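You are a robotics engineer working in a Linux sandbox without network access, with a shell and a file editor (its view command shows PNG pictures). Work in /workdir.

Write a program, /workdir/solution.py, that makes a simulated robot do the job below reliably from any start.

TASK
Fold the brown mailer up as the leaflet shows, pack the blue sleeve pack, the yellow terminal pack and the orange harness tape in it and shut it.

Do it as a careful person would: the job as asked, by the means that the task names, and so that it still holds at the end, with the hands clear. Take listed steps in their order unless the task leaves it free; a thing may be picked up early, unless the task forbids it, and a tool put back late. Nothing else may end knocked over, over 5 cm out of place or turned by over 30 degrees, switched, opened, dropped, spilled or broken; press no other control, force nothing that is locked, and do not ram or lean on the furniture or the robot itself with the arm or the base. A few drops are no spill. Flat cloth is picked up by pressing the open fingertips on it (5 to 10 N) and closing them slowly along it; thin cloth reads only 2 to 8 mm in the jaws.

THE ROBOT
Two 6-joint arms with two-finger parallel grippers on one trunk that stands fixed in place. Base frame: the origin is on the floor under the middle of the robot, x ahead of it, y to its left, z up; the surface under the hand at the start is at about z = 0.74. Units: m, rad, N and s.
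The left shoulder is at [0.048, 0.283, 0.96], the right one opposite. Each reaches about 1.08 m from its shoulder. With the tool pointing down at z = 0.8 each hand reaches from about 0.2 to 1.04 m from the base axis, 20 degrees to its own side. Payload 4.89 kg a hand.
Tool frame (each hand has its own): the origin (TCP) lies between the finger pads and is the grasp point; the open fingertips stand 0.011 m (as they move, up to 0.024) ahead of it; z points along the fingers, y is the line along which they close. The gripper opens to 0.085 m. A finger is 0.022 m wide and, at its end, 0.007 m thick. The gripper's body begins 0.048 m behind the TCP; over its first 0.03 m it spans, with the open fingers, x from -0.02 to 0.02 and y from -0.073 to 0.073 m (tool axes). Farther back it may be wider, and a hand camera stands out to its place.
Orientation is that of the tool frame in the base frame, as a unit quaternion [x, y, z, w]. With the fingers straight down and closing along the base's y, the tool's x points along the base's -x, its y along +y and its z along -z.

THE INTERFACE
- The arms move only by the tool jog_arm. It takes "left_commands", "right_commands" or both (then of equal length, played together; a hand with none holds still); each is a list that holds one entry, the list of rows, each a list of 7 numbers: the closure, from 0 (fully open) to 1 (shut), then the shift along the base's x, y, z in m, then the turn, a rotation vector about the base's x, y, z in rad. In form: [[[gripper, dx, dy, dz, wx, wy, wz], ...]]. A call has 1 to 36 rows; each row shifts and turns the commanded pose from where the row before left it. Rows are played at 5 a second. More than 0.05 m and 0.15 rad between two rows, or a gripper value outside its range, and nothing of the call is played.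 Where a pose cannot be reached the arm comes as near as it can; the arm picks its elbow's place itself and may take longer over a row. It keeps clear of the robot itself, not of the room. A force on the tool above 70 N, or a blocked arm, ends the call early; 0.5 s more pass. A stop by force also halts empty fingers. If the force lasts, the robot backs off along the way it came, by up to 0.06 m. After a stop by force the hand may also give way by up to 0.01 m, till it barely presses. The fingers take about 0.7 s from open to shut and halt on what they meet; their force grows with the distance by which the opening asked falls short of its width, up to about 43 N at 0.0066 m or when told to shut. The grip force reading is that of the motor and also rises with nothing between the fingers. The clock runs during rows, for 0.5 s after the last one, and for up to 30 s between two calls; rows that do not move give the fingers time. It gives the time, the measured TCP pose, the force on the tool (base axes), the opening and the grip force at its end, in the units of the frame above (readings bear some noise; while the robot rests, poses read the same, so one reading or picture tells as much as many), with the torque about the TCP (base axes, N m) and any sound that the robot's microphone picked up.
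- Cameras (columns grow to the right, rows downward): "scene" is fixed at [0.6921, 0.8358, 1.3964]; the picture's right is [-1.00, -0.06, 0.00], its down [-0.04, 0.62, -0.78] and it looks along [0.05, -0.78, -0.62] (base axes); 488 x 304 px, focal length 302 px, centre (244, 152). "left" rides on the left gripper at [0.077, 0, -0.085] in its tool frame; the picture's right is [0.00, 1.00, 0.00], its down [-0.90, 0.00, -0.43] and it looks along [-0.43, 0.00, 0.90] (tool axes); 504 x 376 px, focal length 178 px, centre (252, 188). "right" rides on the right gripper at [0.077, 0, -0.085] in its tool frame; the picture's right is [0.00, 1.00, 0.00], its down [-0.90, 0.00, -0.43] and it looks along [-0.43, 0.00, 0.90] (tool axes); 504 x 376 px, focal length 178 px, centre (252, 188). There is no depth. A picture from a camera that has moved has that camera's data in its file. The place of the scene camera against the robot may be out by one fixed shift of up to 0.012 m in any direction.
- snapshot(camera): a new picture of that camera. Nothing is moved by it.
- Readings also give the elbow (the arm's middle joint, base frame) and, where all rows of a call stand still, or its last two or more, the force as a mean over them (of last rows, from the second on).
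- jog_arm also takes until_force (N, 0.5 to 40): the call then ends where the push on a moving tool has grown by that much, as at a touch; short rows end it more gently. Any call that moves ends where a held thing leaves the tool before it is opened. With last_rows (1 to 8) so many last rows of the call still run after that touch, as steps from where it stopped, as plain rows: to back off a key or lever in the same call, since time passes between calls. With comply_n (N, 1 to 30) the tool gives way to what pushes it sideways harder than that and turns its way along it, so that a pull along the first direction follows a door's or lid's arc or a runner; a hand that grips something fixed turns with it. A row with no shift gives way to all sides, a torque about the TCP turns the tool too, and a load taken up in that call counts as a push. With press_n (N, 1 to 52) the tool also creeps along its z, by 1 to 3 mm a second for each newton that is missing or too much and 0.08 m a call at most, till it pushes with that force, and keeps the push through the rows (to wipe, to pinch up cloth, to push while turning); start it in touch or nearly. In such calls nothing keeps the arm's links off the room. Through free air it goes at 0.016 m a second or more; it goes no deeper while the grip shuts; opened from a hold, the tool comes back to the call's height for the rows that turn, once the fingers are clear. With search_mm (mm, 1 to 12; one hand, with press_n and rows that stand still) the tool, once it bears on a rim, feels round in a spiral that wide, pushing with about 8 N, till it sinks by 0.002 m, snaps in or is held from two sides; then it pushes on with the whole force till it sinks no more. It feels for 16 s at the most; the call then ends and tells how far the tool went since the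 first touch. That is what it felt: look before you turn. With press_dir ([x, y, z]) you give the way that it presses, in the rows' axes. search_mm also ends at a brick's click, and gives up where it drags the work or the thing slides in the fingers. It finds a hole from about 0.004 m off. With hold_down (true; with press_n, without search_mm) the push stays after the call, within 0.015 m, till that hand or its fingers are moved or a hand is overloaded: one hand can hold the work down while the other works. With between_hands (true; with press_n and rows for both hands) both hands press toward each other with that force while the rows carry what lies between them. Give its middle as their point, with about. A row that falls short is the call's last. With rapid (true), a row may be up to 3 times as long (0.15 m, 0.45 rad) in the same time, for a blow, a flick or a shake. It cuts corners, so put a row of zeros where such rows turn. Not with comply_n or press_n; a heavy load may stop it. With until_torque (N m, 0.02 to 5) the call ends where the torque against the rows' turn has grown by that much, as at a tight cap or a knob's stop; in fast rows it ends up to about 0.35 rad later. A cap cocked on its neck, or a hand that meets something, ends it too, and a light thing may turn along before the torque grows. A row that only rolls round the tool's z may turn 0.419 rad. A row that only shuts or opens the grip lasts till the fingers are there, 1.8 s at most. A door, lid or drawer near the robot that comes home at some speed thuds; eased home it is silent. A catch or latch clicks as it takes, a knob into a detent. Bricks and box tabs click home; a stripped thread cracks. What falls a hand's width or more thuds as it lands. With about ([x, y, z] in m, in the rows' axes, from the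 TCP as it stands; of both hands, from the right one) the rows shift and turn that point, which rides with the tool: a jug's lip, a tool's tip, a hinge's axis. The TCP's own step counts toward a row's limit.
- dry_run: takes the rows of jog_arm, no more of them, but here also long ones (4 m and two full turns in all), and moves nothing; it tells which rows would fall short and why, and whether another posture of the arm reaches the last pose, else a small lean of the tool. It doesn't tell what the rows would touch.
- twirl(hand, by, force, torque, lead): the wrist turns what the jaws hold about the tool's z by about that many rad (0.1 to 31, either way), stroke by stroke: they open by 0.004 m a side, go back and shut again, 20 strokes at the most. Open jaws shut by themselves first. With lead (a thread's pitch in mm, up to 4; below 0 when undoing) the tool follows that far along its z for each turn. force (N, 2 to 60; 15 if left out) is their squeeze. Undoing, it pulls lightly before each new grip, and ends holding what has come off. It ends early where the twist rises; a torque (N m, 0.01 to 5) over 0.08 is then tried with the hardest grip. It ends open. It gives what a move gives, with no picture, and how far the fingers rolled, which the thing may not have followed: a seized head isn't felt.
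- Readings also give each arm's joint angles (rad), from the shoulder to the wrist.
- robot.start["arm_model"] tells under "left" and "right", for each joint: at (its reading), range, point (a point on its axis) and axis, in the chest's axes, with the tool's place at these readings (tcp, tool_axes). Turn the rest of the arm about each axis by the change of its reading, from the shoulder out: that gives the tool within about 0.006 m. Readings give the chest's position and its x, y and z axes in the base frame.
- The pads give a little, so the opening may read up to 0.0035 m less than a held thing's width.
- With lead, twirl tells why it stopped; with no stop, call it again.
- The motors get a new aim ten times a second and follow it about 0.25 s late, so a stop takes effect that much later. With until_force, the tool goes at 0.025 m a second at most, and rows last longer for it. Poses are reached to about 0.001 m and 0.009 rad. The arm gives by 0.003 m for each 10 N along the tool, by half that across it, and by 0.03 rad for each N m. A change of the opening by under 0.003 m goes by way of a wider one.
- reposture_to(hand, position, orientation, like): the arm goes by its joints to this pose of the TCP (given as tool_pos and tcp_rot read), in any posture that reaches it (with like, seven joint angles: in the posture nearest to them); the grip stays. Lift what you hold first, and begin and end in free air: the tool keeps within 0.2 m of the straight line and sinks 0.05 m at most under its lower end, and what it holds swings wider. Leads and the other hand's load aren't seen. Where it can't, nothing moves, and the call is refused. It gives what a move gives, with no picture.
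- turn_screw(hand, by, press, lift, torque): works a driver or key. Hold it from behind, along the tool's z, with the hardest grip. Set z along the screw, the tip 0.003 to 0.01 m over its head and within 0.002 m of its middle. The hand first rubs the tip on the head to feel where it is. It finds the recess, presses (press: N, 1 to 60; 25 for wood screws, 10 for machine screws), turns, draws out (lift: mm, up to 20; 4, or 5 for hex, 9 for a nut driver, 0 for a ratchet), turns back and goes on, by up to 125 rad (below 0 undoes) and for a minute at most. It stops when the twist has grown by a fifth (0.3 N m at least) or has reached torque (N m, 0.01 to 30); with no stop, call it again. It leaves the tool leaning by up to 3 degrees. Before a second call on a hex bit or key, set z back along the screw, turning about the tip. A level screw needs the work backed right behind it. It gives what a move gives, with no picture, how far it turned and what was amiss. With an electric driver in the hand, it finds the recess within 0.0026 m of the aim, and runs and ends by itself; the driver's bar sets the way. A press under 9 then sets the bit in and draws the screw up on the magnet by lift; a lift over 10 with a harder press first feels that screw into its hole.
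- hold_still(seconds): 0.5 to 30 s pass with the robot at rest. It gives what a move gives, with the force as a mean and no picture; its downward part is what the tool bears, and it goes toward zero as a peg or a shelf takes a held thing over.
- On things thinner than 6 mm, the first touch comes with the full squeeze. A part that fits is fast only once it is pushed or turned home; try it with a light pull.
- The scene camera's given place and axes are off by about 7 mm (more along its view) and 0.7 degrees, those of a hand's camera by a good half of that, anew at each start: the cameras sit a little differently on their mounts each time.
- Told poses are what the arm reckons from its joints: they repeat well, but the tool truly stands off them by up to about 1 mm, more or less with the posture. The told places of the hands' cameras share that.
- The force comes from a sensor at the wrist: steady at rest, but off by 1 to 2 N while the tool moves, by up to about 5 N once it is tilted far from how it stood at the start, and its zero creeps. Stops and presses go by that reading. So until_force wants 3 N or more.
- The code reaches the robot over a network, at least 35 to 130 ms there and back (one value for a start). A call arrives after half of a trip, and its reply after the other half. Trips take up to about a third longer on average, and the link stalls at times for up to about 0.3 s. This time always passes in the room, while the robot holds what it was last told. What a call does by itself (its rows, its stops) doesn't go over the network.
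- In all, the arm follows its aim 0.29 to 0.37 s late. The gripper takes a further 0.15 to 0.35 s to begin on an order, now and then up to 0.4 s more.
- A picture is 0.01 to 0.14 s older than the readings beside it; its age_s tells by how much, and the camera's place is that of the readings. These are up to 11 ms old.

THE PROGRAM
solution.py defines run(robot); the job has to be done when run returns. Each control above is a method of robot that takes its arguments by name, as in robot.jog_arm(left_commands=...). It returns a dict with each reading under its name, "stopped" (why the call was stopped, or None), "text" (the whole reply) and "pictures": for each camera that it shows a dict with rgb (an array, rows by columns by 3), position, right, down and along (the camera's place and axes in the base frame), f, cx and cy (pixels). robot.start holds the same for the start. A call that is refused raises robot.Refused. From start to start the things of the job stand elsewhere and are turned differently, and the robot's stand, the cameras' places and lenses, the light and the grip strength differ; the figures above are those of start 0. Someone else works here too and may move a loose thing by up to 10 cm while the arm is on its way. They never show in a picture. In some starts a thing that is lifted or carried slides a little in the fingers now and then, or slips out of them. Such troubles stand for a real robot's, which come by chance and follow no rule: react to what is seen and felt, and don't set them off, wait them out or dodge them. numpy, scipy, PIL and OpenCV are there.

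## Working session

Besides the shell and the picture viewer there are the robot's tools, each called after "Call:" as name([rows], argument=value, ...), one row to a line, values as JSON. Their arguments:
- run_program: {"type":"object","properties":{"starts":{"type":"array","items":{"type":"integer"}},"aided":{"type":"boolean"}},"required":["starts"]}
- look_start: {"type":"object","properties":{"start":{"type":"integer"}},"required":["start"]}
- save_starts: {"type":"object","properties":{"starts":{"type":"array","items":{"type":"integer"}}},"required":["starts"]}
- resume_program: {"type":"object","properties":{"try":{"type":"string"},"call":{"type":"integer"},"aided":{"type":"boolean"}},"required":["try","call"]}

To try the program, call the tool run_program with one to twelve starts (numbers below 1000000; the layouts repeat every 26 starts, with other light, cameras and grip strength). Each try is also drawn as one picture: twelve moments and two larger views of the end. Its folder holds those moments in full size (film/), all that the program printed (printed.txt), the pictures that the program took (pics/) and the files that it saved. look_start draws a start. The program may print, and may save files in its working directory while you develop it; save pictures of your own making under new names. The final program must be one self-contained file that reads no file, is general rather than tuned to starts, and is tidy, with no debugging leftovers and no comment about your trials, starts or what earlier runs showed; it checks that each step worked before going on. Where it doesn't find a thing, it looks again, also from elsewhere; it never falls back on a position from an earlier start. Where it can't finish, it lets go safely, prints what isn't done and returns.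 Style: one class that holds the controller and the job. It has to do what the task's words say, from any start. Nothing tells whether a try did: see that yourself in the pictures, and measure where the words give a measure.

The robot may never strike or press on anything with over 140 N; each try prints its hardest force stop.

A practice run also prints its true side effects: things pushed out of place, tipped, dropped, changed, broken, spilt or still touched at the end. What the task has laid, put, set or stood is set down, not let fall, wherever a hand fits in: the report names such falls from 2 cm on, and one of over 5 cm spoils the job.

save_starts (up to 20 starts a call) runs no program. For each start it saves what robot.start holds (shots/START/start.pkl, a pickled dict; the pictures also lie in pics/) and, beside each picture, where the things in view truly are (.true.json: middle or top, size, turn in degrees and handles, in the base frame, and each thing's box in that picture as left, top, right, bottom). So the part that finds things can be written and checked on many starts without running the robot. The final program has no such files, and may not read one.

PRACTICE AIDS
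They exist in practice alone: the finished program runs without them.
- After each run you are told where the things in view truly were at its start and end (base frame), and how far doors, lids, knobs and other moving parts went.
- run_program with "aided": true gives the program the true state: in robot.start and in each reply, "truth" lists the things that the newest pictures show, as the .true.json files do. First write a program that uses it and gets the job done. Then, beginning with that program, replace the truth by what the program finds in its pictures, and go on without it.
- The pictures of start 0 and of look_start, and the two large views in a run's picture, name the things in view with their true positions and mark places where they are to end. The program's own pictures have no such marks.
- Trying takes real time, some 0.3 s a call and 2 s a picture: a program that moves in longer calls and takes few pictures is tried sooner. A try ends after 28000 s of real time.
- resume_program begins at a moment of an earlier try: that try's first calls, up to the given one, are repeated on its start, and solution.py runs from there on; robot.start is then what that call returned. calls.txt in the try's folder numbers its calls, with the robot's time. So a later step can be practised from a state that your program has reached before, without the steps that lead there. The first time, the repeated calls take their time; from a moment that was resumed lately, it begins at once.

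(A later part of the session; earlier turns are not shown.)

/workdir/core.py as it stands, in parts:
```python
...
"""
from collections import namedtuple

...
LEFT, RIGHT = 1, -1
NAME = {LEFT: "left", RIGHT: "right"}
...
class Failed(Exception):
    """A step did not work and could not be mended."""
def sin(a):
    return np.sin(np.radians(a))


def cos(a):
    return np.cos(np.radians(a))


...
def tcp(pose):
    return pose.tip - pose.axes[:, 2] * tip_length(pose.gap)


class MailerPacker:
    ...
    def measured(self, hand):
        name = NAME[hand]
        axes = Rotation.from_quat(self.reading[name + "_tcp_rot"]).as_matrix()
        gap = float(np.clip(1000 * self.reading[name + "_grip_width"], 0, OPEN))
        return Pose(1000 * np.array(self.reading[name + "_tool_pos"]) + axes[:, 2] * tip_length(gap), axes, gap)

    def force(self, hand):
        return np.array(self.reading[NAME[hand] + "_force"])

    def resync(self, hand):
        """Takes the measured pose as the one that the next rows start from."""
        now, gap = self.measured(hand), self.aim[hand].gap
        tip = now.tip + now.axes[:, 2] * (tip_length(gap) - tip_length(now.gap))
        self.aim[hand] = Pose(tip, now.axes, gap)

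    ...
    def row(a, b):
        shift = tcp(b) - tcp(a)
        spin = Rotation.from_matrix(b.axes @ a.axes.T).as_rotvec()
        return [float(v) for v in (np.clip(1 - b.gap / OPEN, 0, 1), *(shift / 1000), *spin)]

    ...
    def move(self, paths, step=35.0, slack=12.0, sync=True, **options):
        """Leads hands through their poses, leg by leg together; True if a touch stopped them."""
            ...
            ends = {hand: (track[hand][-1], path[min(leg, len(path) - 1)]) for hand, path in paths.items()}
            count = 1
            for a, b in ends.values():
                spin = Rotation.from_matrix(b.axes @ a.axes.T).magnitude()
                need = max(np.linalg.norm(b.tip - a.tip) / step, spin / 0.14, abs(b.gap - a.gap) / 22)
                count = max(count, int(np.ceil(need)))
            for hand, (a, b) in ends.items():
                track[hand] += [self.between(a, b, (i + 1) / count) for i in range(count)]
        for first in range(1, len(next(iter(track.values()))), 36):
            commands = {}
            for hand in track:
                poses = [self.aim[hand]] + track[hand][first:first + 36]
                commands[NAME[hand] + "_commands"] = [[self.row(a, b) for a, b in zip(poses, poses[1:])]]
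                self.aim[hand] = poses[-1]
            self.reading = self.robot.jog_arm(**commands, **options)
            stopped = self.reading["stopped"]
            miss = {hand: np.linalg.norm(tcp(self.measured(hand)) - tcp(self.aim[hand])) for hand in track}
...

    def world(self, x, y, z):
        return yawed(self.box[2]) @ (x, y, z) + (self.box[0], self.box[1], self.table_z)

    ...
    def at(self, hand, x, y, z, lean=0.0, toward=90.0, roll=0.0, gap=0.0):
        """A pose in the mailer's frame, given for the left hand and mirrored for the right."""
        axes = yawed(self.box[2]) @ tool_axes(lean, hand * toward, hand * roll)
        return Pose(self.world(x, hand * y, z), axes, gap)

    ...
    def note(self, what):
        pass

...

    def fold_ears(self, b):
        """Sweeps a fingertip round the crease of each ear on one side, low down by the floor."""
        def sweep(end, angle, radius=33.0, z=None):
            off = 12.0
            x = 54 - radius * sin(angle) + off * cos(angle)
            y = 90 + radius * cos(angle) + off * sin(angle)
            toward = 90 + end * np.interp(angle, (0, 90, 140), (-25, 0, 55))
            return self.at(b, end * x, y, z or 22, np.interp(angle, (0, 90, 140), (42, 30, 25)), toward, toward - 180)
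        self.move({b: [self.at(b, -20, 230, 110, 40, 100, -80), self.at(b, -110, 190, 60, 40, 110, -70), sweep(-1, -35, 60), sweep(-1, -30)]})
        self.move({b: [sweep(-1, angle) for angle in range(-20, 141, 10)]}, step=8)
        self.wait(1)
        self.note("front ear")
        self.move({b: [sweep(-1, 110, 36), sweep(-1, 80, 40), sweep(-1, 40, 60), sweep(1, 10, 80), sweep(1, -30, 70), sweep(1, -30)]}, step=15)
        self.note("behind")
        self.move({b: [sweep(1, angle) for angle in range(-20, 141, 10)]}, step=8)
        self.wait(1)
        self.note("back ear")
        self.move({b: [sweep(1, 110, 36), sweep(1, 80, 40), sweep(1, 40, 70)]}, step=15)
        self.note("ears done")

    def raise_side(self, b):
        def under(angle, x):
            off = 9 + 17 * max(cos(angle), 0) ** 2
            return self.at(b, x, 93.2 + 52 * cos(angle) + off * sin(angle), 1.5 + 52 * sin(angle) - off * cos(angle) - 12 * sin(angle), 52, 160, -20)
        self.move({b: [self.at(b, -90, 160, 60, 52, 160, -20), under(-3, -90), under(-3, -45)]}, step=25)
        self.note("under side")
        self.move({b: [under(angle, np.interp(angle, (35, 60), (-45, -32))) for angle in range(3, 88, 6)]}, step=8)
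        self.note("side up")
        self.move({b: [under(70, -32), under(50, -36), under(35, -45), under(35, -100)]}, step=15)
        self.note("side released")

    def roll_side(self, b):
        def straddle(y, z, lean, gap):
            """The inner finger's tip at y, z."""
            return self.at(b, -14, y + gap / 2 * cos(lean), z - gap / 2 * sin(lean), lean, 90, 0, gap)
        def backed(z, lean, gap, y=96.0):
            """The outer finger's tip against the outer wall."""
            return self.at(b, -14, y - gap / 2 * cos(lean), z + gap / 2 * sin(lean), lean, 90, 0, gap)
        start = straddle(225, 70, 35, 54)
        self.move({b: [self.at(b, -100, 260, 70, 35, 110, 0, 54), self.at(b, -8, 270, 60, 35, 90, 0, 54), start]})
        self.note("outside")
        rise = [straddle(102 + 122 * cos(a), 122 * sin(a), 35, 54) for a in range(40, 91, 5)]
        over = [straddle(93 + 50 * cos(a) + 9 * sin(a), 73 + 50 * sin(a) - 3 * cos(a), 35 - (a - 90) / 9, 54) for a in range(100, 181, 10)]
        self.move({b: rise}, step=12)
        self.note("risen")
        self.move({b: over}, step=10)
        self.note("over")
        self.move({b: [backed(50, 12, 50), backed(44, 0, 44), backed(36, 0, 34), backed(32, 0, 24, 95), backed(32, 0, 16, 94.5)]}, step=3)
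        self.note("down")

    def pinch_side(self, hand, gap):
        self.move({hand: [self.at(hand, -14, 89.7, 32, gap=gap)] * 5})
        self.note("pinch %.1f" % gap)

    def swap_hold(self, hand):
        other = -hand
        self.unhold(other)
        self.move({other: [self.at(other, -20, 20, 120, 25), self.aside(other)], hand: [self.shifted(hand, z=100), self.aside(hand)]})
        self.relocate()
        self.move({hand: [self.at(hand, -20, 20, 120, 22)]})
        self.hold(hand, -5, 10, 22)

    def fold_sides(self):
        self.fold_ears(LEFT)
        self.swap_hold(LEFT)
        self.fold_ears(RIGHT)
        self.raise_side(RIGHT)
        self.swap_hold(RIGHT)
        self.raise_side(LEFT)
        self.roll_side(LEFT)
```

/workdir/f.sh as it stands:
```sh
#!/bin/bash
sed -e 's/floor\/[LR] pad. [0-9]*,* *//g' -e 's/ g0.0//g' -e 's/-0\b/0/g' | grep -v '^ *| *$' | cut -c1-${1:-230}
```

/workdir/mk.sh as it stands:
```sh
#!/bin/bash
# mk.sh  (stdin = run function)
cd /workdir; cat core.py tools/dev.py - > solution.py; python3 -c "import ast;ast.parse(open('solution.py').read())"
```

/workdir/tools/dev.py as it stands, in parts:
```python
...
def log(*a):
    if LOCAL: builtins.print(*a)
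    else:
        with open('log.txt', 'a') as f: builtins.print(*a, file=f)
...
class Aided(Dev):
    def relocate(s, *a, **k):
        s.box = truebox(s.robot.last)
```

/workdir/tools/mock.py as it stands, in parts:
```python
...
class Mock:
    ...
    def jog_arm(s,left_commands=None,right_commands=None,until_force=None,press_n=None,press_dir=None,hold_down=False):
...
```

Call:
run_program(starts=[17], aided=true)

```text
start 17: the program ran to its end; ended at 249 s after 77 calls; force stops 0; side effects: kit box is still touched; kit box left side is still touched; kit box left inner is still touched; picture: runs/016_start17/film.png
truly, at the start (base frame, m): brown mailer middle [0.696, -0.021, 0.741], turned -89.0 degrees; blue sleeve pack middle [0.676, 0.415, 0.748], turned 129.0 degrees; brown mailer inside top [0.7, -0.02, 0.743], turned -89.0 degrees; yellow terminal pack middle [0.832, -0.243, 0.748], turned 36.0 degrees; orange harness tape middle [0.677, -0.351, 0.748], turned 63.0 degrees; brown mailer left inner wall middle [0.692, 0.185, 0.741], turned to -0.0 degrees (shut 90.0, open 0.0); brown mailer right inner wall middle [0.7, -0.226, 0.741], turned to -0.0 degrees (shut 90.0, open 0.0); brown mailer left wall top middle [0.693, 0.147, 0.741], turned to -0.0 degrees (shut 90.0, open 0.0); brown mailer left outer wall middle [0.693, 0.108, 0.741], turned to -0.0 degrees (shut 90.0, open 0.0); brown mailer right wall top middle [0.699, -0.188, 0.741], turned to -0.0 degrees (shut 90.0, open 0.0); brown mailer left front ear middle [0.608, 0.09, 0.741], turned to -0.0 degrees (shut 90.0, open 0.0); brown mailer left back ear middle [0.779, 0.094, 0.741], turned to 0.0 degrees (shut 90.0, open 0.0); brown mailer right outer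 wall middle [0.698, -0.149, 0.741], turned to -0.0 degrees (shut 90.0, open 0.0); brown mailer right front ear middle [0.613, -0.135, 0.741], turned to -0.0 degrees (shut 90.0, open 0.0); brown mailer left lid wing middle [0.865, 0.091, 0.741], turned to 0.0 degrees (shut 90.0, open 0.0); brown mailer right back ear middle [0.784, -0.132, 0.741], turned to 0.0 degrees (shut 90.0, open 0.0)
truly, at the end (base frame, m): brown mailer middle [0.593, -0.023, 0.741], turned -92.0 degrees; blue sleeve pack middle [0.676, 0.415, 0.748], turned 129.0 degrees; brown mailer inside top [0.597, -0.023, 0.743], turned -92.0 degrees; yellow terminal pack middle [0.832, -0.243, 0.748], turned 36.0 degrees; orange harness tape middle [0.677, -0.351, 0.748], turned 63.0 degrees; brown mailer left wall top middle [0.596, 0.067, 0.814], turned to 55.2 degrees (shut 90.0, open 0.0); brown mailer left inner wall middle [0.596, 0.062, 0.782], turned to 120.9 degrees (shut 90.0, open 0.0); brown mailer left outer wall middle [0.596, 0.07, 0.777], turned to 90.3 degrees (shut 90.0, open 0.0); brown mailer left front ear middle [0.558, 0.068, 0.78], turned to 89.9 degrees (shut 90.0, open 0.0); brown mailer left back ear middle [0.638, 0.066, 0.781], turned to 89.9 degrees (shut 90.0, open 0.0); brown mailer front wall middle [0.532, -0.021, 0.775], turned to 74.2 degrees (shut 90.0, open 0.0); brown mailer back wall middle [0.657, -0.025, 0.775], turned to 69.6 degrees (shut 90.0, open 0.0); brown mailer right front ear middle [0.551, -0.117, 0.78], turned to 75.2 degrees (shut 90.0, open 0.0); brown mailer right back ear middle [0.634, -0.122, 0.781], turned to 70.5 degrees (shut 90.0, open 0.0); brown mailer right outer wall middle [0.59, -0.143, 0.765], turned to 40.7 degrees (shut 90.0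, open 0.0); brown mailer left lid wing middle [0.675, 0.077, 0.86], turned to 38.5 degrees (shut 90.0, open 0.0)
truly, parts that move: brown mailer left inner wall turns from 90 (shut) to 0 (open) degrees: -0 at the start, -0 to 120.9 on the way, 120.9 at the end; brown mailer right inner wall turns from 90 (shut) to 0 (open) degrees: -0 at the start, -0 to -0 on the way, -0 at the end; brown mailer left wall top turns from 90 (shut) to 0 (open) degrees: -0 at the start, -0 to 59.8 on the way, 55.2 at the end; brown mailer left outer wall turns from 90 (shut) to 0 (open) degrees: -0 at the start, -0 to 92.8 on the way, 90.3 at the end; brown mailer right wall top turns from 90 (shut) to 0 (open) degrees: -0 at the start, -0 to 1.9 on the way, 0.2 at the end; brown mailer left front ear turns from 90 (shut) to 0 (open) degrees: -0 at the start, -27 to 142 on the way, 89.9 at the end; brown mailer left back ear turns from 90 (shut) to 0 (open) degrees: 0 at the start, -20.4 to 127.8 on the way, 89.9 at the end; brown mailer right outer wall turns from 90 (shut) to 0 (open) degrees: -0 at the start, -0.2 to 90 on the way, 40.7 at the end
```

```bash
cd /workdir && cat $(ls -d runs/* | tail -1)/log.txt | ./f.sh
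```

```text
[2] touched: L(131,142,-1 F-1,0,4) R(132,-142,-1 F-1,0,7)  | d 0.0,0.0,0.0 
[3] slid: L(128,123,-1 F3,1,5) R(129,-122,-1 F3,0,5)  | d 1.4,0.1,0.2 
   !! 4 right off [0.8  1.  -2.2] 0.6 deg [ 0.1  0.  0.2] [ 10.  37.   0.  82. 119.  90.  11.]
[6] seesaw: L(243,160,20 F0,-2,0) R(-105,-35,-14 F0,0,1)  | d 0.9,0.1,0.0 t12
[11] hold: L(242,57,10 F0,-2,-1) R(33,-5,3 F-2,-2,26) bw=8 l=5 | d -1.7,-1.4,-1.8 
[12] lid lifted: L(244,170,21 F0,-2,0) R(33,-5,3 F-2,-2,26) bw=26 | d -1.5,-1.4,-2.0 
   !! 13 left off [0.8 0.9 -2.6] 0.2 deg [0.7  0.  -2.5] [ 38.  50.   0. 132. 223. 100.  12.]
   !! 14 left off [-1.4 -1.  -3.3] 0.5 deg [-4.1 0.4 -5.7] [ 32.  37.   0. 128. 206.  97.   8.]
   !! 15 left off [-4.  0.5  1.5] 0.4 deg [-10.6   0.1   7.1] [ 29.  42.   0. 120. 203.  94.   5.]
[15] creased: L(-10,27,32 F-11,0,7) R(36,-2,3 F1,-1,24) bw=26 fw=146 lfe=-26 rfe=-26 | d 1.0,0.2,0.1 
[16] rest: L(-80,27,47 F0,0,-2) R(36,-2,3 F0,-1,25) bw=26 fw=81 lfe=-10 rfe=-10 | d 1.0,0.2,0.1 
   !! 17 left off [-3.9 0.8  1.4] 0.3 deg [-8.4  0.3  6.9] [ 29.  42.   0. 120. 204.  94.   5.]
[17] creased: L(-10,27,32 F-8,0,7) R(36,-2,3 F1,-1,24) bw=26 fw=146 lfe=-27 rfe=-27 | d 1.0,0.2,0.1 
   !! 18 left off [-1.5 -1.2 -2.8] 0.2 deg [0.8  0.2 -2.2] [ 33.  37.   0. 129. 207.  97.   8.]
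[18] rest: L(-81,27,46 F-1,0,-2) R(36,-2,3 F0,-1,25) bw=25 fw=85 lfe=-12 rfe=-12 | d 1.0,0.2,0.1 
   !! 19 left off [-4.3 -1.   1.2] 0.3 deg [-8.9  0.3  6.8] [ 29.  42.   0. 120. 204.  94.   5.]
[19] creased: L(-10,27,32 F-9,0,7) R(36,-2,3 F1,-1,24) bw=25 fw=146 lfe=-27 rfe=-27 | d 1.0,0.2,0.1 
   !! 20 left off [-2.2 0.9 -2.7] 0.2 deg [0.9  0.  -2.6] [ 33.  37.   0. 129. 207.  97.   8.]
[20] rest: L(-82,27,46 F-1,0,-3) R(36,-2,3 F1,-1,25) bw=25 fw=86 lfe=-12 rfe=-12 | d 1.0,0.2,0.1 
   !! 21 left off [-1.9 -1.  -2.9] 0.2 deg [0.4  0.4 -3.1] [ 35.  31.   0. 132. 204.  99.  10.]
[21] front done: L(-112,27,77 F0,0,-3) R(36,-2,3 F1,-1,25) bw=25 fw=86 lfe=-12 rfe=-12 | d 1.0,0.2,0.1 
   !! 23 left off [-2.1 0.7 -2.6] 0.5 deg [0.4 -1.9 0.5] [ -6.  60.   0.  66. 115.  39. -13.]
[25] hold: L(242,189,21 F0,-2,0) R(15,-153,8 F-6,0,30) bw=23 fw=86 rfe=-12 | d -5.8,0.6,0.1 
   !! 28 left off [0.7 0.2  3.8] 0.4 deg [ 5.3 -1.  13.1] [ 18.  45.   0.  81. 110.  64. -97.]
[28] creased: L(3,0,34 F5,-1,13) R(16,-153,8 F-4,0,29) bw=145 fw=86 lbe=-18 rbe=-18 rfe=-12 rwt=1.9 | d -7.8,0.1,0.6 
   !! 29 left off [-2.5 0.6 -1.7] 0.3 deg [ 0.4 -1.3  2.6] [  14.   55.    0.   61.   87.   54. -108.]
[29] rest: L(58,-1,55 F0,-1,3) R(16,-153,7 F-4,0,29) bw=88 lbe=-5 rbe=-5 rfe=-12 rwt=1.9 | d -7.8,0.3,0.7 
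[30] creased: L(4,-1,32 F6,-2,12) R(16,-153,7 F-4,0,29) bw=146 fw=86 lbe=-20 rbe=-20 rfe=-12 rwt=1.9 | d -8.2,0.4,0.9 
   !! 31 left off [-2.2 0.1 -2. ] 0.5 deg [ 0.4 -1.4  2.1] [  14.   55.    0.   61.   87.   54. -108.]
[31] rest: L(58,0,55 F0,-1,2) R(16,-153,7 F-4,0,30) bw=88 lbe=-6 rbe=-6 rfe=-12 rwt=1.9 | d -8.2,0.3,0.8 
[32] creased: L(3,-1,32 F7,-1,11) R(16,-153,7 F-3,0,29) bw=146 fw=86 lbe=-20 rbe=-20 rfe=-12 rwt=1.9 | d -9.1,0.1,1.3 
   !! 33 left off [-2.3  0.2 -2.3] 0.5 deg [ 0.6 -1.4  2.3] [  14.   55.    0.   61.   87.   54. -108.]
[33] rest: L(58,0,55 F1,-1,2) R(16,-153,7 F-4,0,29) bw=88 lbe=-7 rbe=-7 rfe=-12 rwt=1.9 | d -9.2,0.1,1.3 
   !! 34 left off [-2.2 0.9 -2.3] 0.3 deg [ 0.3 -1.6 0.1] [  -6.   39.    0.   85.  109.   53. -103.]
[34] back done: L(118,219,108 F0,-2,0) R(16,-153,7 F-4,0,29) bw=84 fw=86 lbe=-7 rbe=-7 rfe=-12 rwt=1.9 | d -9.1,0.1,1.3 
[38] hold: L(131,216,107 F0,-1,0) R(-5,-10,2 F-7,-3,26) bw=84 fw=86 lbe=-7 lfe=-12 rbe=-7 rfe=-12 | d 0.1,0.1,0.1 
   !! 39 left off [-2.1 0.5 -2.1] 0.5 deg [0.3 -1.  -2.7] [  5.  35.   0. 137. 196.  55. -53.]
   !! 40 left off [-1.7  1.5 -2.4] 0.6 deg [1.8 5.5 0.1] [  15.   39.    0.   93.  115.   71. -133.]
[41] front ear: L(-25,74,20 F2,6,0) R(-3,-10,2 F-2,-3,25) bw=82 fw=78 lbe=-7 lfe=142 llw=-2 rbe=-7 rfe=-12 | d 2.1,0.3,-1.4 
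   !! 42 left off [-2.3  0.2 -2.6] 0.3 deg [ 0.7 -1.4  0.7] [   3.   46.    0.   86.  113.   52. -119.]
[42] behind: L(79,113,19 F1,-1,1) R(-3,-10,2 F-1,-3,24) bw=82 fw=77 lbe=-7 lfe=78 rbe=-7 rfe=-12 | d 2.3,0.3,-1.4 
   !! 43 left off [-2.1 0.1 -2.2] 0.5 deg [0.2  2.1 -1.8] [ 19.  36.   0. 114. 174.  83. -15.]
[44] back ear: L(21,72,20 F0,1,-2) R(-2,-10,2 F0,-3,24) bw=74 fw=78 lbe=128 lfe=130 llw=39 rbe=-7 rfe=-12 | d 3.1,0.7,-2.0 
   !! 45 left off [-2.6 0.4 -2.2] 0.4 deg [ 0.4 -1.6 0.6] [   1.   36.    0.  106.  132.   55. -108.]
[46] ears done: L(15,151,20 F0,-2,-1) R(-2,-10,2 F0,-3,24) bw=74 fw=69 lbe=70 lfe=78 llw=39 rbe=-7 rfe=-12 | d 3.1,0.7,-2.0 
   !! 48 left off [-1.7 0.  -2.6] 0.5 deg [ 0.2 0.5 0.6] [ -4.   8.   0. 116. 122.  70.  -5.]
   !! 49 left off [-2.2 0.7 -3.2] 0.2 deg [ 0.  0.6 0.9] [ 19.  27.   0. 103. 136.  69.  18.]
[51] hold: L(-5,10,2 F-6,2,25) R(-36,-250,170 F0,-1,0) bw=74 fw=69 lbe=70 lfe=78 llw=39 rbe=-7 rfe=-12 | d 0.2,0.1,0.0 
[54] front ear: L(-4,10,2 F-5,2,25) R(-24,-73,22 F1,-3,0) bw=69 fw=82 lbe=70 lfe=69 rbe=-7 rfe=138 rlw=-2 | d 0.8,0.1,0.1 
[55] behind: L(-4,10,2 F-4,1,25) R(81,-113,22 F2,-3,0) bw=69 fw=81 lbe=70 lfe=69 rbe=-5 rfe=75 | d 0.8,0.3,0.1 
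[57] back ear: L(-3,10,2 F0,1,24) R(23,-73,23 F0,-1,2) bw=72 fw=82 lbe=70 lfe=69 rbe=130 rfe=124 rlw=41 | d 2.4,0.3,1.0 
[59] ears done: L(-3,10,2 F-1,2,24) R(18,-151,22 F1,-1,-1) bw=72 fw=77 lbe=70 lfe=69 rbe=71 rfe=75 rlw=41 | d 2.4,0.3,1.0 
[60] under side: L(-3,10,2 F0,1,24) R(-45,-144,-26 F-1,0,0) bw=72 fw=77 lbe=70 lfe=69 rbe=71 rfe=75 | d 2.4,0.3,1.0 
[61] side up: L(-3,10,2 F0,1,24) R(-32,-105,41 F-1,-2,-1) bw=71 fw=76 lbe=70 lfe=69 rbe=90 rfe=90 row=90.0 | d 2.4,0.3,1.0 
[62] side released: L(-3,10,2 F0,1,24) R(-100,-148,8 F0,0,-1) bw=71 fw=76 lbe=70 lfe=69 rbe=71 rfe=75 row=40.9 | d 2.4,0.3,1.0 
[67] hold: L(-38,250,170 F1,0,-1) R(-5,-10,2 F-6,-3,24) bw=71 fw=76 lbe=70 lfe=69 rbe=71 rfe=75 rlw=41 row=40.7 | d 0.1,0.0,0.1 
[68] under side: L(-44,143,-26 F-1,0,-3) R(-5,-10,2 F-6,-3,24) bw=71 fw=76 lbe=70 lfe=69 rbe=71 rfe=75 row=40.7 | d 0.1,0.0,0.1 
[69] side up: L(-32,105,42 F-1,4,-4) R(-4,-10,2 F-2,-2,25) bw=70 fw=74 lbe=91 lfe=91 low=90.6 rbe=71 rfe=75 row=40.7 | d 0.9,0.0,0.5 
[70] side released: L(-100,147,9 F-1,0,-3) R(-4,-10,2 F-2,-2,25) bw=70 fw=74 lbe=70 lfe=78 low=41.4 rbe=71 rfe=75 row=40.7 | d 0.9,0.0,0.5 
[71] outside: L(-14,246,56 g53.6 F0,-1,0) R(-4,-10,2 F-3,-2,25) bw=70 fw=74 lbe=70 lfe=78 rbe=71 rfe=75 row=40.7 | d 0.9,0.3,0.5 
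[72] risen: L(-14,123,107 g53.6 F1,0,0) R(-4,-10,2 F-2,-2,25) bw=70 fw=74 lbe=88 lfe=88 liw=4.2 llw=38 low=86.1 lwt=4.8 rbe=71 rfe=75 row=40.7 | d 0.9,0.2,0.4 
[73] over: L(-13,67,67 g54.5 F2,1,3) R(-4,-10,2 F-2,-3,25) bw=70 fw=74 lbe=97 lfe=101 liw=30.7 llw=38 low=92.8 lwt=53.6 rbe=71 rfe=75 row=40.7 | d 0.9,0.2,0.4 
   !! 74 left off [ 0.8 0.5  3.4] 0.6 deg [0.5 2.6 6.7] [ 22.  34.   0. 100. 134.  90.  21.]
[76] down: L(-13,86,35 g18.0 F0,3,7) R(-4,-10,2 F-2,-3,25) bw=70 fw=74 lbe=89 lfe=90 liw=107.2 llw=38 low=89.8 lwt=59.5 rbe=70 rfe=75 row=40.7 | d 0.9,0.2,0.4 
[77] pinch 8.0: L(-13,89,34 g11.3 F1,5,4) R(-4,-10,2 F-2,-3,25) bw=70 fw=74 lbe=90 lfe=90 liw=120.9 llw=38 low=90.3 lwt=55.2 rbe=70 rfe=75 row=40.7 | d 0.9,0.2,0.4 
```

```bash
cd /workdir && python3 - <<'E'
s=open('core.py').read()
s=s.replace('''    def roll_side(self, b):''','''    def square_walls(self, b):
        """Pushes the front and back walls upright again; their creases give a little as the ears are folded."""
        front = lambda x, y: self.at(b, x, y, 50, 42, 160, -20)
        back = lambda x, y: self.at(b, x, y, 50, 45, 45, -110)
        self.move({b: [front(-110, 148), front(-110, 40), front(-85, 30)]})
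        self.move({b: [front(-58, 30)] * 4}, step=6)
        self.note("front squared")
        self.move({b: [front(-100, 30), front(-110, 150), self.at(b, -60, 270, 130, 40, 110, -60), self.at(b, 100, 270, 130, 40, 70, -90), back(110, 180), back(105, 60), back(85, 30)]})
        self.move({b: [back(58, 30)] * 4}, step=6)
        self.note("back squared")
        self.move({b: [back(105, 60), back(110, 180), self.at(b, 100, 280, 100, 40, 80, -60)]})
        self.note("squared")

    def roll_side(self, b):''')
s=s.replace("self.at(b, -100, 260, 70, 35, 110, 0, 54), self.at(b, -8, 270, 60, 35, 90, 0, 54), start]","self.at(b, -8, 280, 60, 35, 90, 0, 54), start]")
open('core.py','w').write(s)
E
./mk.sh <<'E'
def run(robot):
    j=Aided(robot); j.relocate(); j.fine=('low','lwt','liw','row','rwt','riw','fw','bw'); j.pressing.add(RIGHT)
    j.snaps={'down':('scene','left'),'over':('scene','left')}
    try:
        j.square_walls(LEFT); j.roll_side(LEFT)
        j.pinch_side(LEFT,12)
        j.pinch_side(LEFT,8)
    except Failed as e: log('FAILED',e)
E
```

```text
(no output)
```

Call:
resume_program(try="016_start17", call=70, aided=true)

```text
start 17: the program ran to its end; ended at 266 s after 15 calls; force stops 0; side effects: kit box is still touched; kit box left front ear is still touched; picture: runs/017_start17/film.png
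truly, at the start (base frame, m): brown mailer middle [0.696, -0.021, 0.741], turned -89.0 degrees; blue sleeve pack middle [0.676, 0.415, 0.748], turned 129.0 degrees; brown mailer inside top [0.7, -0.02, 0.743], turned -89.0 degrees; yellow terminal pack middle [0.832, -0.243, 0.748], turned 36.0 degrees; orange harness tape middle [0.677, -0.351, 0.748], turned 63.0 degrees; brown mailer left inner wall middle [0.692, 0.185, 0.741], turned to -0.0 degrees (shut 90.0, open 0.0); brown mailer right inner wall middle [0.7, -0.226, 0.741], turned to -0.0 degrees (shut 90.0, open 0.0); brown mailer left wall top middle [0.693, 0.147, 0.741], turned to -0.0 degrees (shut 90.0, open 0.0); brown mailer left outer wall middle [0.693, 0.108, 0.741], turned to -0.0 degrees (shut 90.0, open 0.0); brown mailer right wall top middle [0.699, -0.188, 0.741], turned to -0.0 degrees (shut 90.0, open 0.0); brown mailer left front ear middle [0.608, 0.09, 0.741], turned to -0.0 degrees (shut 90.0, open 0.0); brown mailer left back ear middle [0.779, 0.094, 0.741], turned to 0.0 degrees (shut 90.0, open 0.0); brown mailer right outer wall middle [0.698, -0.149, 0.741], turned to -0.0 degrees (shut 90.0, open 0.0); brown mailer right front ear middle [0.613, -0.135, 0.741], turned to -0.0 degrees (shut 90.0, open 0.0); brown mailer left lid wing middle [0.865, 0.091, 0.741], turned to 0.0 degrees (shut 90.0, open 0.0); brown mailer right back ear middle [0.784, -0.132, 0.741], turned to 0.0 degrees (shut 90.0, open 0.0)
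truly, at the end (base frame, m): brown mailer middle [0.594, -0.023, 0.741], turned -92.0 degrees; blue sleeve pack middle [0.676, 0.415, 0.748], turned 129.0 degrees; brown mailer inside top [0.598, -0.023, 0.743], turned -92.0 degrees; yellow terminal pack middle [0.832, -0.243, 0.748], turned 36.0 degrees; orange harness tape middle [0.677, -0.351, 0.748], turned 63.0 degrees; brown mailer left front ear middle [0.565, 0.069, 0.777], turned to 88.2 degrees (shut 90.0, open 0.0); brown mailer left back ear middle [0.63, 0.075, 0.777], turned to 67.9 degrees (shut 90.0, open 0.0); brown mailer front wall middle [0.539, -0.021, 0.777], turned to 85.3 degrees (shut 90.0, open 0.0); brown mailer left outer wall middle [0.597, 0.104, 0.754], turned to 20.8 degrees (shut 90.0, open 0.0); brown mailer back wall middle [0.648, -0.024, 0.777], turned to 84.9 degrees (shut 90.0, open 0.0); brown mailer left wall top middle [0.599, 0.14, 0.768], turned to 0.0 degrees (shut 90.0, open 0.0); brown mailer right front ear middle [0.558, -0.119, 0.777], turned to 71.0 degrees (shut 90.0, open 0.0); brown mailer right back ear middle [0.624, -0.121, 0.777], turned to 69.7 degrees (shut 90.0, open 0.0); brown mailer left lid wing middle [0.641, 0.079, 0.862], turned to 38.4 degrees (shut 90.0, open 0.0); brown mailer right outer wall middle [0.59, -0.15, 0.752], turned to 17.1 degrees (shut 90.0, open 0.0); brown mailer left inner wall middle [0.6, 0.176, 0.781], turned to -0.0 degrees (shut 90.0, open 0.0)
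truly, parts that move: brown mailer left inner wall turns from 90 (shut) to 0 (open) degrees: -0 at the start, -0 to -0 on the way, -0 at the end; brown mailer right inner wall turns from 90 (shut) to 0 (open) degrees: -0 at the start, -0 to -0 on the way, -0 at the end; brown mailer left wall top turns from 90 (shut) to 0 (open) degrees: -0 at the start, -0 to -0 on the way, 0 at the end; brown mailer left outer wall turns from 90 (shut) to 0 (open) degrees: -0 at the start, -0 to 90.6 on the way, 20.8 at the end; brown mailer right wall top turns from 90 (shut) to 0 (open) degrees: -0 at the start, -0 to 1.9 on the way, 0.2 at the end; brown mailer left front ear turns from 90 (shut) to 0 (open) degrees: -0 at the start, -27 to 142 on the way, 88.2 at the end; brown mailer left back ear turns from 90 (shut) to 0 (open) degrees: 0 at the start, -20.4 to 127.8 on the way, 67.9 at the end; brown mailer right outer wall turns from 90 (shut) to 0 (open) degrees: -0 at the start, -0.2 to 90 on the way, 17.1 at the end
```

```bash
cd /workdir && cat $(ls -d runs/* | tail -1)/log.txt | ./f.sh
```

```text
[2] front squared: L(-59,30,50 F-6,2,-1) R(-5,-10,2 F-2,-2,25) bw=69.8 fw=91.9 lbe=70 lfe=87 low=36.6 rbe=71 rfe=71 rlw=41 row=3.3 | d 0.0,0.2,0.1 
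[4] back squared: L(59,30,50 F7,-2,0) R(-5,-10,2 F-4,-2,26) bw=90.4 fw=86.6 lbe=67 lfe=78 llw=38 low=7.0 rbe=70 rfe=71 rlw=41 row=7.8 | d 0.0,0.4,0.1 
[5] squared: L(100,280,100 F0,-2,0) R(-5,-10,2 F-2,-3,26) bw=85.0 fw=86.6 lbe=68 lfe=78 low=20.6 rbe=70 rfe=71 rlw=41 row=17.1 | d 0.2,0.4,0.3 
[6] outside: L(-14,247,55 g53.9 F0,-1,0) R(-4,-10,2 F-2,-2,25) bw=85.0 fw=86.6 lbe=68 lfe=78 rbe=70 rfe=71 rlw=41 row=17.1 | d 0.2,0.3,0.3 
[7] risen: L(-14,124,107 g53.9 F0,-1,-1) R(-4,-10,2 F-2,-1,25) bw=84.9 fw=86.6 lbe=68 lfe=78 llw=38 low=20.8 rbe=70 rfe=71 row=17.1 | d 0.2,0.4,0.3 
[10] over: L(-13,67,65 g53.9 F0,0,0) R(-4,-10,2 F-2,-2,25) bw=84.9 fw=87.2 lbe=68 lfe=89 llw=38 low=20.8 rbe=70 rfe=71 row=17.1 | d 0.2,0.4,0.3 
[13] down: L(-14,86,32 g15.9 F0,1,0) R(-4,-10,2 F-2,-2,25) bw=84.9 fw=86.5 lbe=68 lfe=87 llw=38 low=20.8 rbe=70 rfe=71 row=17.1 | d 0.4,0.4,0.3 
[14] pinch 12.0: L(-14,89,33 g11.9 F1,1,0) R(-4,-10,2 F-2,-2,25) bw=84.9 fw=85.9 lbe=68 lfe=85 llw=38 low=20.8 rbe=70 rfe=71 row=17.1 | d 0.4,0.4,0.3 
[15] pinch 8.0: L(-14,89,32 g8.4 F0,1,0) R(-4,-10,2 F-2,-1,25) bw=84.9 fw=85.3 lbe=68 lfe=88 llw=38 low=20.8 rbe=70 rfe=71 row=17.1 | d 0.4,0.4,0.3 
```

```bash
cd /workdir && python3 - <<'E'
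s=open('core.py').read()
s=s.replace('''        start = straddle(225, 70, 35, 54)
        self.move({b: [self.at(b, -8, 280, 60, 35, 90, 0, 54), start]})
        self.note("outside")
        rise = [straddle(102 + 122 * cos(a), 122 * sin(a), 35, 54) for a in range(40, 91, 5)]
''','''        self.move({b: [straddle(280, 50, 50, 0), straddle(260, 14, 50, 0)]})
        self.note("outside")
        rise = [straddle(102 + 122 * cos(a), 122 * sin(a), np.interp(a, (20, 60), (50, 35)), np.interp(a, (20, 60), (0, 54))) for a in (7, *range(15, 91, 5))]
''')
open('core.py','w').write(s)
E
./mk.sh <<'E'
def run(robot):
    j=Aided(robot); j.relocate(); j.fine=('low','lwt','liw','row','rwt','riw','fw','bw'); j.pressing.add(RIGHT)
    j.snaps={'down':('scene','left'),'over':('scene','left')}
    try:
        j.roll_side(LEFT)
        j.pinch_side(LEFT,12)
        j.pinch_side(LEFT,8)
    except Failed as e: log('FAILED',e)
E
```

```text
(no output)
```

Call:
resume_program(try="017_start17", call=75, aided=true)

```text
start 17: the program ran to its end; ended at 265 s after 9 calls; force stops 0; side effects: kit box is still touched; kit box left side is still touched; kit box left inner is still touched; picture: runs/018_start17/film.png
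truly, at the start (base frame, m): brown mailer middle [0.696, -0.021, 0.741], turned -89.0 degrees; blue sleeve pack middle [0.676, 0.415, 0.748], turned 129.0 degrees; brown mailer inside top [0.7, -0.02, 0.743], turned -89.0 degrees; yellow terminal pack middle [0.832, -0.243, 0.748], turned 36.0 degrees; orange harness tape middle [0.677, -0.351, 0.748], turned 63.0 degrees; brown mailer left inner wall middle [0.692, 0.185, 0.741], turned to -0.0 degrees (shut 90.0, open 0.0); brown mailer right inner wall middle [0.7, -0.226, 0.741], turned to -0.0 degrees (shut 90.0, open 0.0); brown mailer left wall top middle [0.693, 0.147, 0.741], turned to -0.0 degrees (shut 90.0, open 0.0); brown mailer left outer wall middle [0.693, 0.108, 0.741], turned to -0.0 degrees (shut 90.0, open 0.0); brown mailer right wall top middle [0.699, -0.188, 0.741], turned to -0.0 degrees (shut 90.0, open 0.0); brown mailer left front ear middle [0.608, 0.09, 0.741], turned to -0.0 degrees (shut 90.0, open 0.0); brown mailer left back ear middle [0.779, 0.094, 0.741], turned to 0.0 degrees (shut 90.0, open 0.0); brown mailer right outer wall middle [0.698, -0.149, 0.741], turned to -0.0 degrees (shut 90.0, open 0.0); brown mailer right front ear middle [0.613, -0.135, 0.741], turned to -0.0 degrees (shut 90.0, open 0.0); brown mailer left lid wing middle [0.865, 0.091, 0.741], turned to 0.0 degrees (shut 90.0, open 0.0); brown mailer right back ear middle [0.784, -0.132, 0.741], turned to 0.0 degrees (shut 90.0, open 0.0)
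truly, at the end (base frame, m): brown mailer middle [0.594, -0.023, 0.741], turned -92.0 degrees; blue sleeve pack middle [0.676, 0.415, 0.748], turned 129.0 degrees; brown mailer inside top [0.598, -0.023, 0.743], turned -92.0 degrees; yellow terminal pack middle [0.832, -0.243, 0.748], turned 36.0 degrees; orange harness tape middle [0.677, -0.351, 0.748], turned 63.0 degrees; brown mailer left wall top middle [0.596, 0.068, 0.814], turned to 70.4 degrees (shut 90.0, open 0.0); brown mailer left inner wall middle [0.596, 0.061, 0.78], turned to 103.9 degrees (shut 90.0, open 0.0); brown mailer left outer wall middle [0.596, 0.071, 0.777], turned to 89.5 degrees (shut 90.0, open 0.0); brown mailer left front ear middle [0.562, 0.069, 0.779], turned to 89.4 degrees (shut 90.0, open 0.0); brown mailer left back ear middle [0.637, 0.066, 0.781], turned to 89.4 degrees (shut 90.0, open 0.0); brown mailer front wall middle [0.537, -0.021, 0.776], turned to 81.4 degrees (shut 90.0, open 0.0); brown mailer back wall middle [0.656, -0.024, 0.775], turned to 71.6 degrees (shut 90.0, open 0.0); brown mailer right front ear middle [0.555, -0.119, 0.778], turned to 71.0 degrees (shut 90.0, open 0.0); brown mailer right back ear middle [0.632, -0.122, 0.781], turned to 69.7 degrees (shut 90.0, open 0.0); brown mailer right outer wall middle [0.59, -0.15, 0.752], turned to 17.1 degrees (shut 90.0, open 0.0); brown mailer left lid wing middle [0.67, 0.078, 0.861], turned to 38.4 degrees (shut 90.0, open 0.0)
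truly, parts that move: brown mailer left inner wall turns from 90 (shut) to 0 (open) degrees: -0 at the start, -0 to 103.9 on the way, 103.9 at the end; brown mailer right inner wall turns from 90 (shut) to 0 (open) degrees: -0 at the start, -0 to -0 on the way, -0 at the end; brown mailer left wall top turns from 90 (shut) to 0 (open) degrees: -0 at the start, -0 to 70.9 on the way, 70.4 at the end; brown mailer left outer wall turns from 90 (shut) to 0 (open) degrees: -0 at the start, -0 to 90.5 on the way, 89.5 at the end; brown mailer right wall top turns from 90 (shut) to 0 (open) degrees: -0 at the start, -0 to -0 on the way, -0 at the end; brown mailer left front ear turns from 90 (shut) to 0 (open) degrees: -0 at the start, -0 to 91.3 on the way, 89.4 at the end; brown mailer left back ear turns from 90 (shut) to 0 (open) degrees: 0 at the start, 0 to 91.1 on the way, 89.4 at the end; brown mailer right outer wall turns from 90 (shut) to 0 (open) degrees: -0 at the start, -0 to 40.7 on the way, 17.1 at the end
```

```bash
cd /workdir && cat $(ls -d runs/* | tail -1)/log.txt | ./f.sh
```

```text
[1] outside: L(-14,260,14 F0,-2,0) R(-5,-10,2 F-2,-2,26) bw=85.0 fw=86.6 lbe=68 lfe=78 rbe=70 rfe=71 rlw=41 row=17.1 | d 0.0,0.1,0.0 
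[2] risen: L(-14,124,107 g53.9 F0,-1,-1) R(-5,-10,2 F-2,-1,25) bw=72.8 fw=81.5 lbe=88 lfe=88 liw=4.7 llw=38 low=84.9 lwt=5.4 rbe=70 rfe=71 row=17.1 | d 0.0,0.0,0.0 
[5] over: L(-13,69,66 g54.8 F-1,2,3) R(-5,-10,2 F-2,-1,25) bw=72.5 fw=81.4 lbe=91 lfe=91 liw=31.9 llw=38 low=90.5 lwt=55.8 rbe=70 rfe=71 row=17.1 | d 0.2,0.0,0.0 
[8] down: L(-14,86,33 g17.1 F0,2,3) R(-5,-10,2 F-2,-2,25) bw=71.7 fw=81.4 lbe=89 lfe=89 liw=98.1 llw=38 low=89.3 lwt=70.9 rbe=70 rfe=71 row=17.1 | d 0.2,0.0,0.0 
   >> 9 stopped in row 3 (left hand): the held thing left the tool; the commanded pose is now the measured one
FAILED an arm was stopped on its way (stopped in row 3 (left hand): the held thing left the tool; the commanded pose is now the measured one)
```

```bash
cd /workdir && python3 - <<'E'
s=open('core.py').read()
a=s.index("        for first in range(1, len(next(iter(track.values()))), 36):"); b=s.index("    def world(self")
s=s[:a]+'''        first, total = 1, len(next(iter(track.values())))
        while first < total:
            commands = {}
            for hand in track:
                poses = [self.aim[hand]] + track[hand][first:first + 36]
                commands[NAME[hand] + "_commands"] = [[self.row(a, b) for a, b in zip(poses, poses[1:])]]
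                self.aim[hand] = poses[-1]
            self.reading = self.robot.jog_arm(**commands, **options)
            stopped = self.reading["stopped"]
            miss = {hand: np.linalg.norm(tcp(self.measured(hand)) - tcp(self.aim[hand])) for hand in track}
            for hand in track:
                if stopped or "press_n" in options or (sync and miss[hand] > 3 + 0.6 * np.linalg.norm(self.force(hand))):
                    self.resync(hand)
            if stopped and "left the tool" in stopped:
                first += int(re.search(r"row (\\d+)", stopped).group(1))
                continue
            if stopped and "until_force" in options:
                return True
            if stopped or (max(miss.values()) > slack and "press_n" not in options):
                raise Failed("an arm was stopped on its way (%s)" % (stopped or "out of reach"))
            first += 36
        return False

'''+s[b:]
s=s.replace("from collections import","import re\nfrom collections import")
a=s.index("    def fold_ears"); b=s.index("    def raise_side")
s=s[:a]+'''    def fold_ears(self, b):
        """Sweeps a fingertip round the crease of each ear on one side, low down by the floor."""
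        def sweep(end, angle, radius=33.0):
            off = np.interp(angle, (140, 170), (12, 8))
            x = 54 - radius * sin(angle) + off * cos(angle)
            y = 90 + radius * cos(angle) + off * sin(angle)
            toward = 90 + end * np.interp(angle, (0, 90, 140, 170), (-25, 0, 55, 70))
            return self.at(b, end * x, y, 22, np.interp(angle, (0, 90, 140, 170), (42, 30, 22, 18)), toward, toward - 180)
        self.move({b: [self.at(b, -20, 230, 110, 40, 100, -80), self.at(b, -110, 190, 60, 40, 110, -70), sweep(-1, -35, 60), sweep(-1, -30)]})
        self.move({b: [sweep(-1, angle) for angle in range(-20, 171, 10)]}, step=8)
        self.note("front ear")
        self.move({b: [sweep(-1, 140), sweep(-1, 110, 36), sweep(-1, 80, 40), sweep(-1, 40, 60), sweep(1, 10, 80), sweep(1, -30, 70), sweep(1, -30)]}, step=15)
        self.note("behind")
        self.move({b: [sweep(1, angle) for angle in range(-20, 171, 10)]}, step=8)
        self.note("back ear")
        self.move({b: [sweep(1, 140), sweep(1, 110, 36), sweep(1, 80, 40), sweep(1, 40, 70)]}, step=15)
        self.note("ears done")

'''+s[b:]
a=s.index("    def fold_sides")
s=s[:a]+'''    def fold_sides(self):
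        self.fold_ears(LEFT)
        self.swap_hold(LEFT)
        self.fold_ears(RIGHT)
        self.raise_side(RIGHT)
        self.swap_hold(RIGHT)
        self.raise_side(LEFT)
        self.square_walls(LEFT)
        self.roll_side(LEFT)

'''
open('core.py','w').write(s)
E
./mk.sh <<'E'
def run(robot):
    j=Aided(robot); j.relocate(); j.fine=('low','lwt','liw','row','rwt','riw'); j.pressing.add(RIGHT)
    j.snaps={'down':('scene','left'),'over':('scene','left')}
    try:
        j.fold_sides()
        j.pinch_side(LEFT,12)
        j.pinch_side(LEFT,8)
    except Failed as e: log('FAILED',e)
E
```

```text
(no output)
```

Call:
resume_program(try="016_start17", call=38, aided=true)

```text
start 17: the program ran to its end; ended at 199 s after 16 calls; force stops 0; side effects: kit box is still touched; picture: runs/019_start17/film.png
truly, at the start (base frame, m): brown mailer middle [0.696, -0.021, 0.741], turned -89.0 degrees; blue sleeve pack middle [0.676, 0.415, 0.748], turned 129.0 degrees; brown mailer inside top [0.7, -0.02, 0.743], turned -89.0 degrees; yellow terminal pack middle [0.832, -0.243, 0.748], turned 36.0 degrees; orange harness tape middle [0.677, -0.351, 0.748], turned 63.0 degrees; brown mailer left inner wall middle [0.692, 0.185, 0.741], turned to -0.0 degrees (shut 90.0, open 0.0); brown mailer right inner wall middle [0.7, -0.226, 0.741], turned to -0.0 degrees (shut 90.0, open 0.0); brown mailer left wall top middle [0.693, 0.147, 0.741], turned to -0.0 degrees (shut 90.0, open 0.0); brown mailer left outer wall middle [0.693, 0.108, 0.741], turned to -0.0 degrees (shut 90.0, open 0.0); brown mailer right wall top middle [0.699, -0.188, 0.741], turned to -0.0 degrees (shut 90.0, open 0.0); brown mailer left front ear middle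 [0.608, 0.09, 0.741], turned to -0.0 degrees (shut 90.0, open 0.0); brown mailer left back ear middle [0.779, 0.094, 0.741], turned to 0.0 degrees (shut 90.0, open 0.0); brown mailer right outer wall middle [0.698, -0.149, 0.741], turned to -0.0 degrees (shut 90.0, open 0.0); brown mailer right front ear middle [0.613, -0.135, 0.741], turned to -0.0 degrees (shut 90.0, open 0.0); brown mailer left lid wing middle [0.865, 0.091, 0.741], turned to 0.0 degrees (shut 90.0, open 0.0); brown mailer right back ear middle [0.784, -0.132, 0.741], turned to 0.0 degrees (shut 90.0, open 0.0)
truly, at the end (base frame, m): brown mailer middle [0.599, -0.026, 0.741], turned -94.0 degrees; blue sleeve pack middle [0.676, 0.415, 0.748], turned 129.0 degrees; brown mailer inside top [0.603, -0.026, 0.743], turned -94.0 degrees; yellow terminal pack middle [0.832, -0.243, 0.748], turned 36.0 degrees; orange harness tape middle [0.677, -0.351, 0.748], turned 63.0 degrees; brown mailer front wall middle [0.538, -0.022, 0.775], turned to 73.4 degrees (shut 90.0, open 0.0); brown mailer back wall middle [0.665, -0.03, 0.774], turned to 66.4 degrees (shut 90.0, open 0.0); brown mailer left front ear middle [0.564, 0.076, 0.78], turned to 65.5 degrees (shut 90.0, open 0.0); brown mailer right front ear middle [0.552, -0.121, 0.78], turned to 69.5 degrees (shut 90.0, open 0.0); brown mailer left back ear middle [0.662, 0.081, 0.777], turned to 25.3 degrees (shut 90.0, open 0.0); brown mailer left outer wall middle [0.607, 0.103, 0.742], turned to 0.1 degrees (shut 90.0, open 0.0); brown mailer right back ear middle [0.638, -0.124, 0.781], turned to 74.1 degrees (shut 90.0, open 0.0); brown mailer right outer wall middle [0.591, -0.154, 0.742], turned to 0.0 degrees (shut 90.0, open 0.0); brown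 mailer right wall top middle [0.589, -0.193, 0.742], turned to 0.8 degrees (shut 90.0, open 0.0); brown mailer lid middle [0.699, -0.032, 0.852], turned to -0.1 degrees (shut 90.0, open 0.0); brown mailer right inner wall middle [0.586, -0.231, 0.742], turned to -0.0 degrees (shut 90.0, open 0.0)
truly, parts that move: brown mailer left inner wall turns from 90 (shut) to 0 (open) degrees: -0 at the start, -0 to -0 on the way, 0 at the end; brown mailer right inner wall turns from 90 (shut) to 0 (open) degrees: -0 at the start, -0 to -0 on the way, -0 at the end; brown mailer left wall top turns from 90 (shut) to 0 (open) degrees: -0 at the start, -0 to 0.6 on the way, 0.5 at the end; brown mailer left outer wall turns from 90 (shut) to 0 (open) degrees: -0 at the start, -0 to 0.1 on the way, 0.1 at the end; brown mailer right wall top turns from 90 (shut) to 0 (open) degrees: -0 at the start, -0 to 1.9 on the way, 0.8 at the end; brown mailer left front ear turns from 90 (shut) to 0 (open) degrees: -0 at the start, -27 to 172 on the way, 65.5 at the end; brown mailer left back ear turns from 90 (shut) to 0 (open) degrees: 0 at the start, -20.4 to 25.4 on the way, 25.3 at the end; brown mailer right outer wall turns from 90 (shut) to 0 (open) degrees: -0 at the start, -0.2 to 2.5 on the way, 0 at the end
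```

```bash
cd /workdir && cat $(ls -d runs/* | tail -1)/log.txt | ./f.sh
```

```text
   !! 2 left off [2.1 1.1 1.6] 0.8 deg [4.6 3.1 3. ] [  20.   38.    0.   93.  117.   78. -142.]
[2] front ear: L(-38,60,24 F5,3,3) R(-1,-12,2 F4,-9,25) bw=78 fw=55 lbe=-7 lfe=172 rbe=-7 rfe=-12 | d 7.6,-4.6,-5.9 
[3] behind: L(82,113,22 F1,-1,0) R(-2,-12,2 F1,-9,26) bw=85 fw=70 lbe=10 lfe=90 rbe=-7 rfe=-12 | d 6.6,-6.8,-7.6 
[4] back ear: L(41,60,24 F-3,5,0) R(-2,-12,2 F2,-11,25) bw=84 fw=74 lbe=25 lfe=91 rbe=-7 rfe=-12 | d 6.6,-6.6,-7.6 
[5] ears done: L(19,151,22 F0,-1,0) R(-2,-12,2 F1,-8,26) bw=84 fw=72 lbe=25 lfe=65 rbe=-7 rfe=-12 | d 6.6,-6.4,-7.7 
[10] hold: L(-5,12,2 F-7,1,24) R(-12,-247,171 F1,-1,0) bw=84 fw=72 lbe=25 lfe=65 rbe=-7 rfe=-12 | d 0.2,0.1,0.3 
[12] front ear: L(0,14,3 F4,6,24) R(-39,-60,22 F3,-6,1) bw=65 fw=59 lbe=25 lfe=66 rbe=-7 rfe=172 rlw=80 | d 6.6,2.7,4.6 
[13] behind: L(-1,14,3 F3,6,24) R(81,-112,22 F2,-3,-1) bw=81 fw=70 lbe=25 lfe=66 rbe=6 rfe=90 rlw=38 | d 6.2,3.7,5.0 
[14] back ear: L(-1,14,3 F4,7,23) R(40,-59,22 F-6,-6,2) bw=66 fw=74 lbe=25 lfe=66 rbe=146 rfe=90 rlw=40 | d 6.2,3.7,5.0 
[15] ears done: L(-1,14,3 F2,6,25) R(18,-150,22 F1,-1,-1) bw=66 fw=73 lbe=25 lfe=66 rbe=74 rfe=70 rlw=40 | d 6.2,3.5,4.9 
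   >> 16 right hand out of reach, approached as far as the arm can: row 14 (row 14: the arm would meet the robot's body; short by 0.004 m and 0.0 rad)
   !! 16 right off [-44.9   2.2  25.5] 0.5 deg [-1.   0.5 0.4] [ 19.  57.   0. 144. 253.  95.   5.]
FAILED an arm was stopped on its way (out of reach)
```

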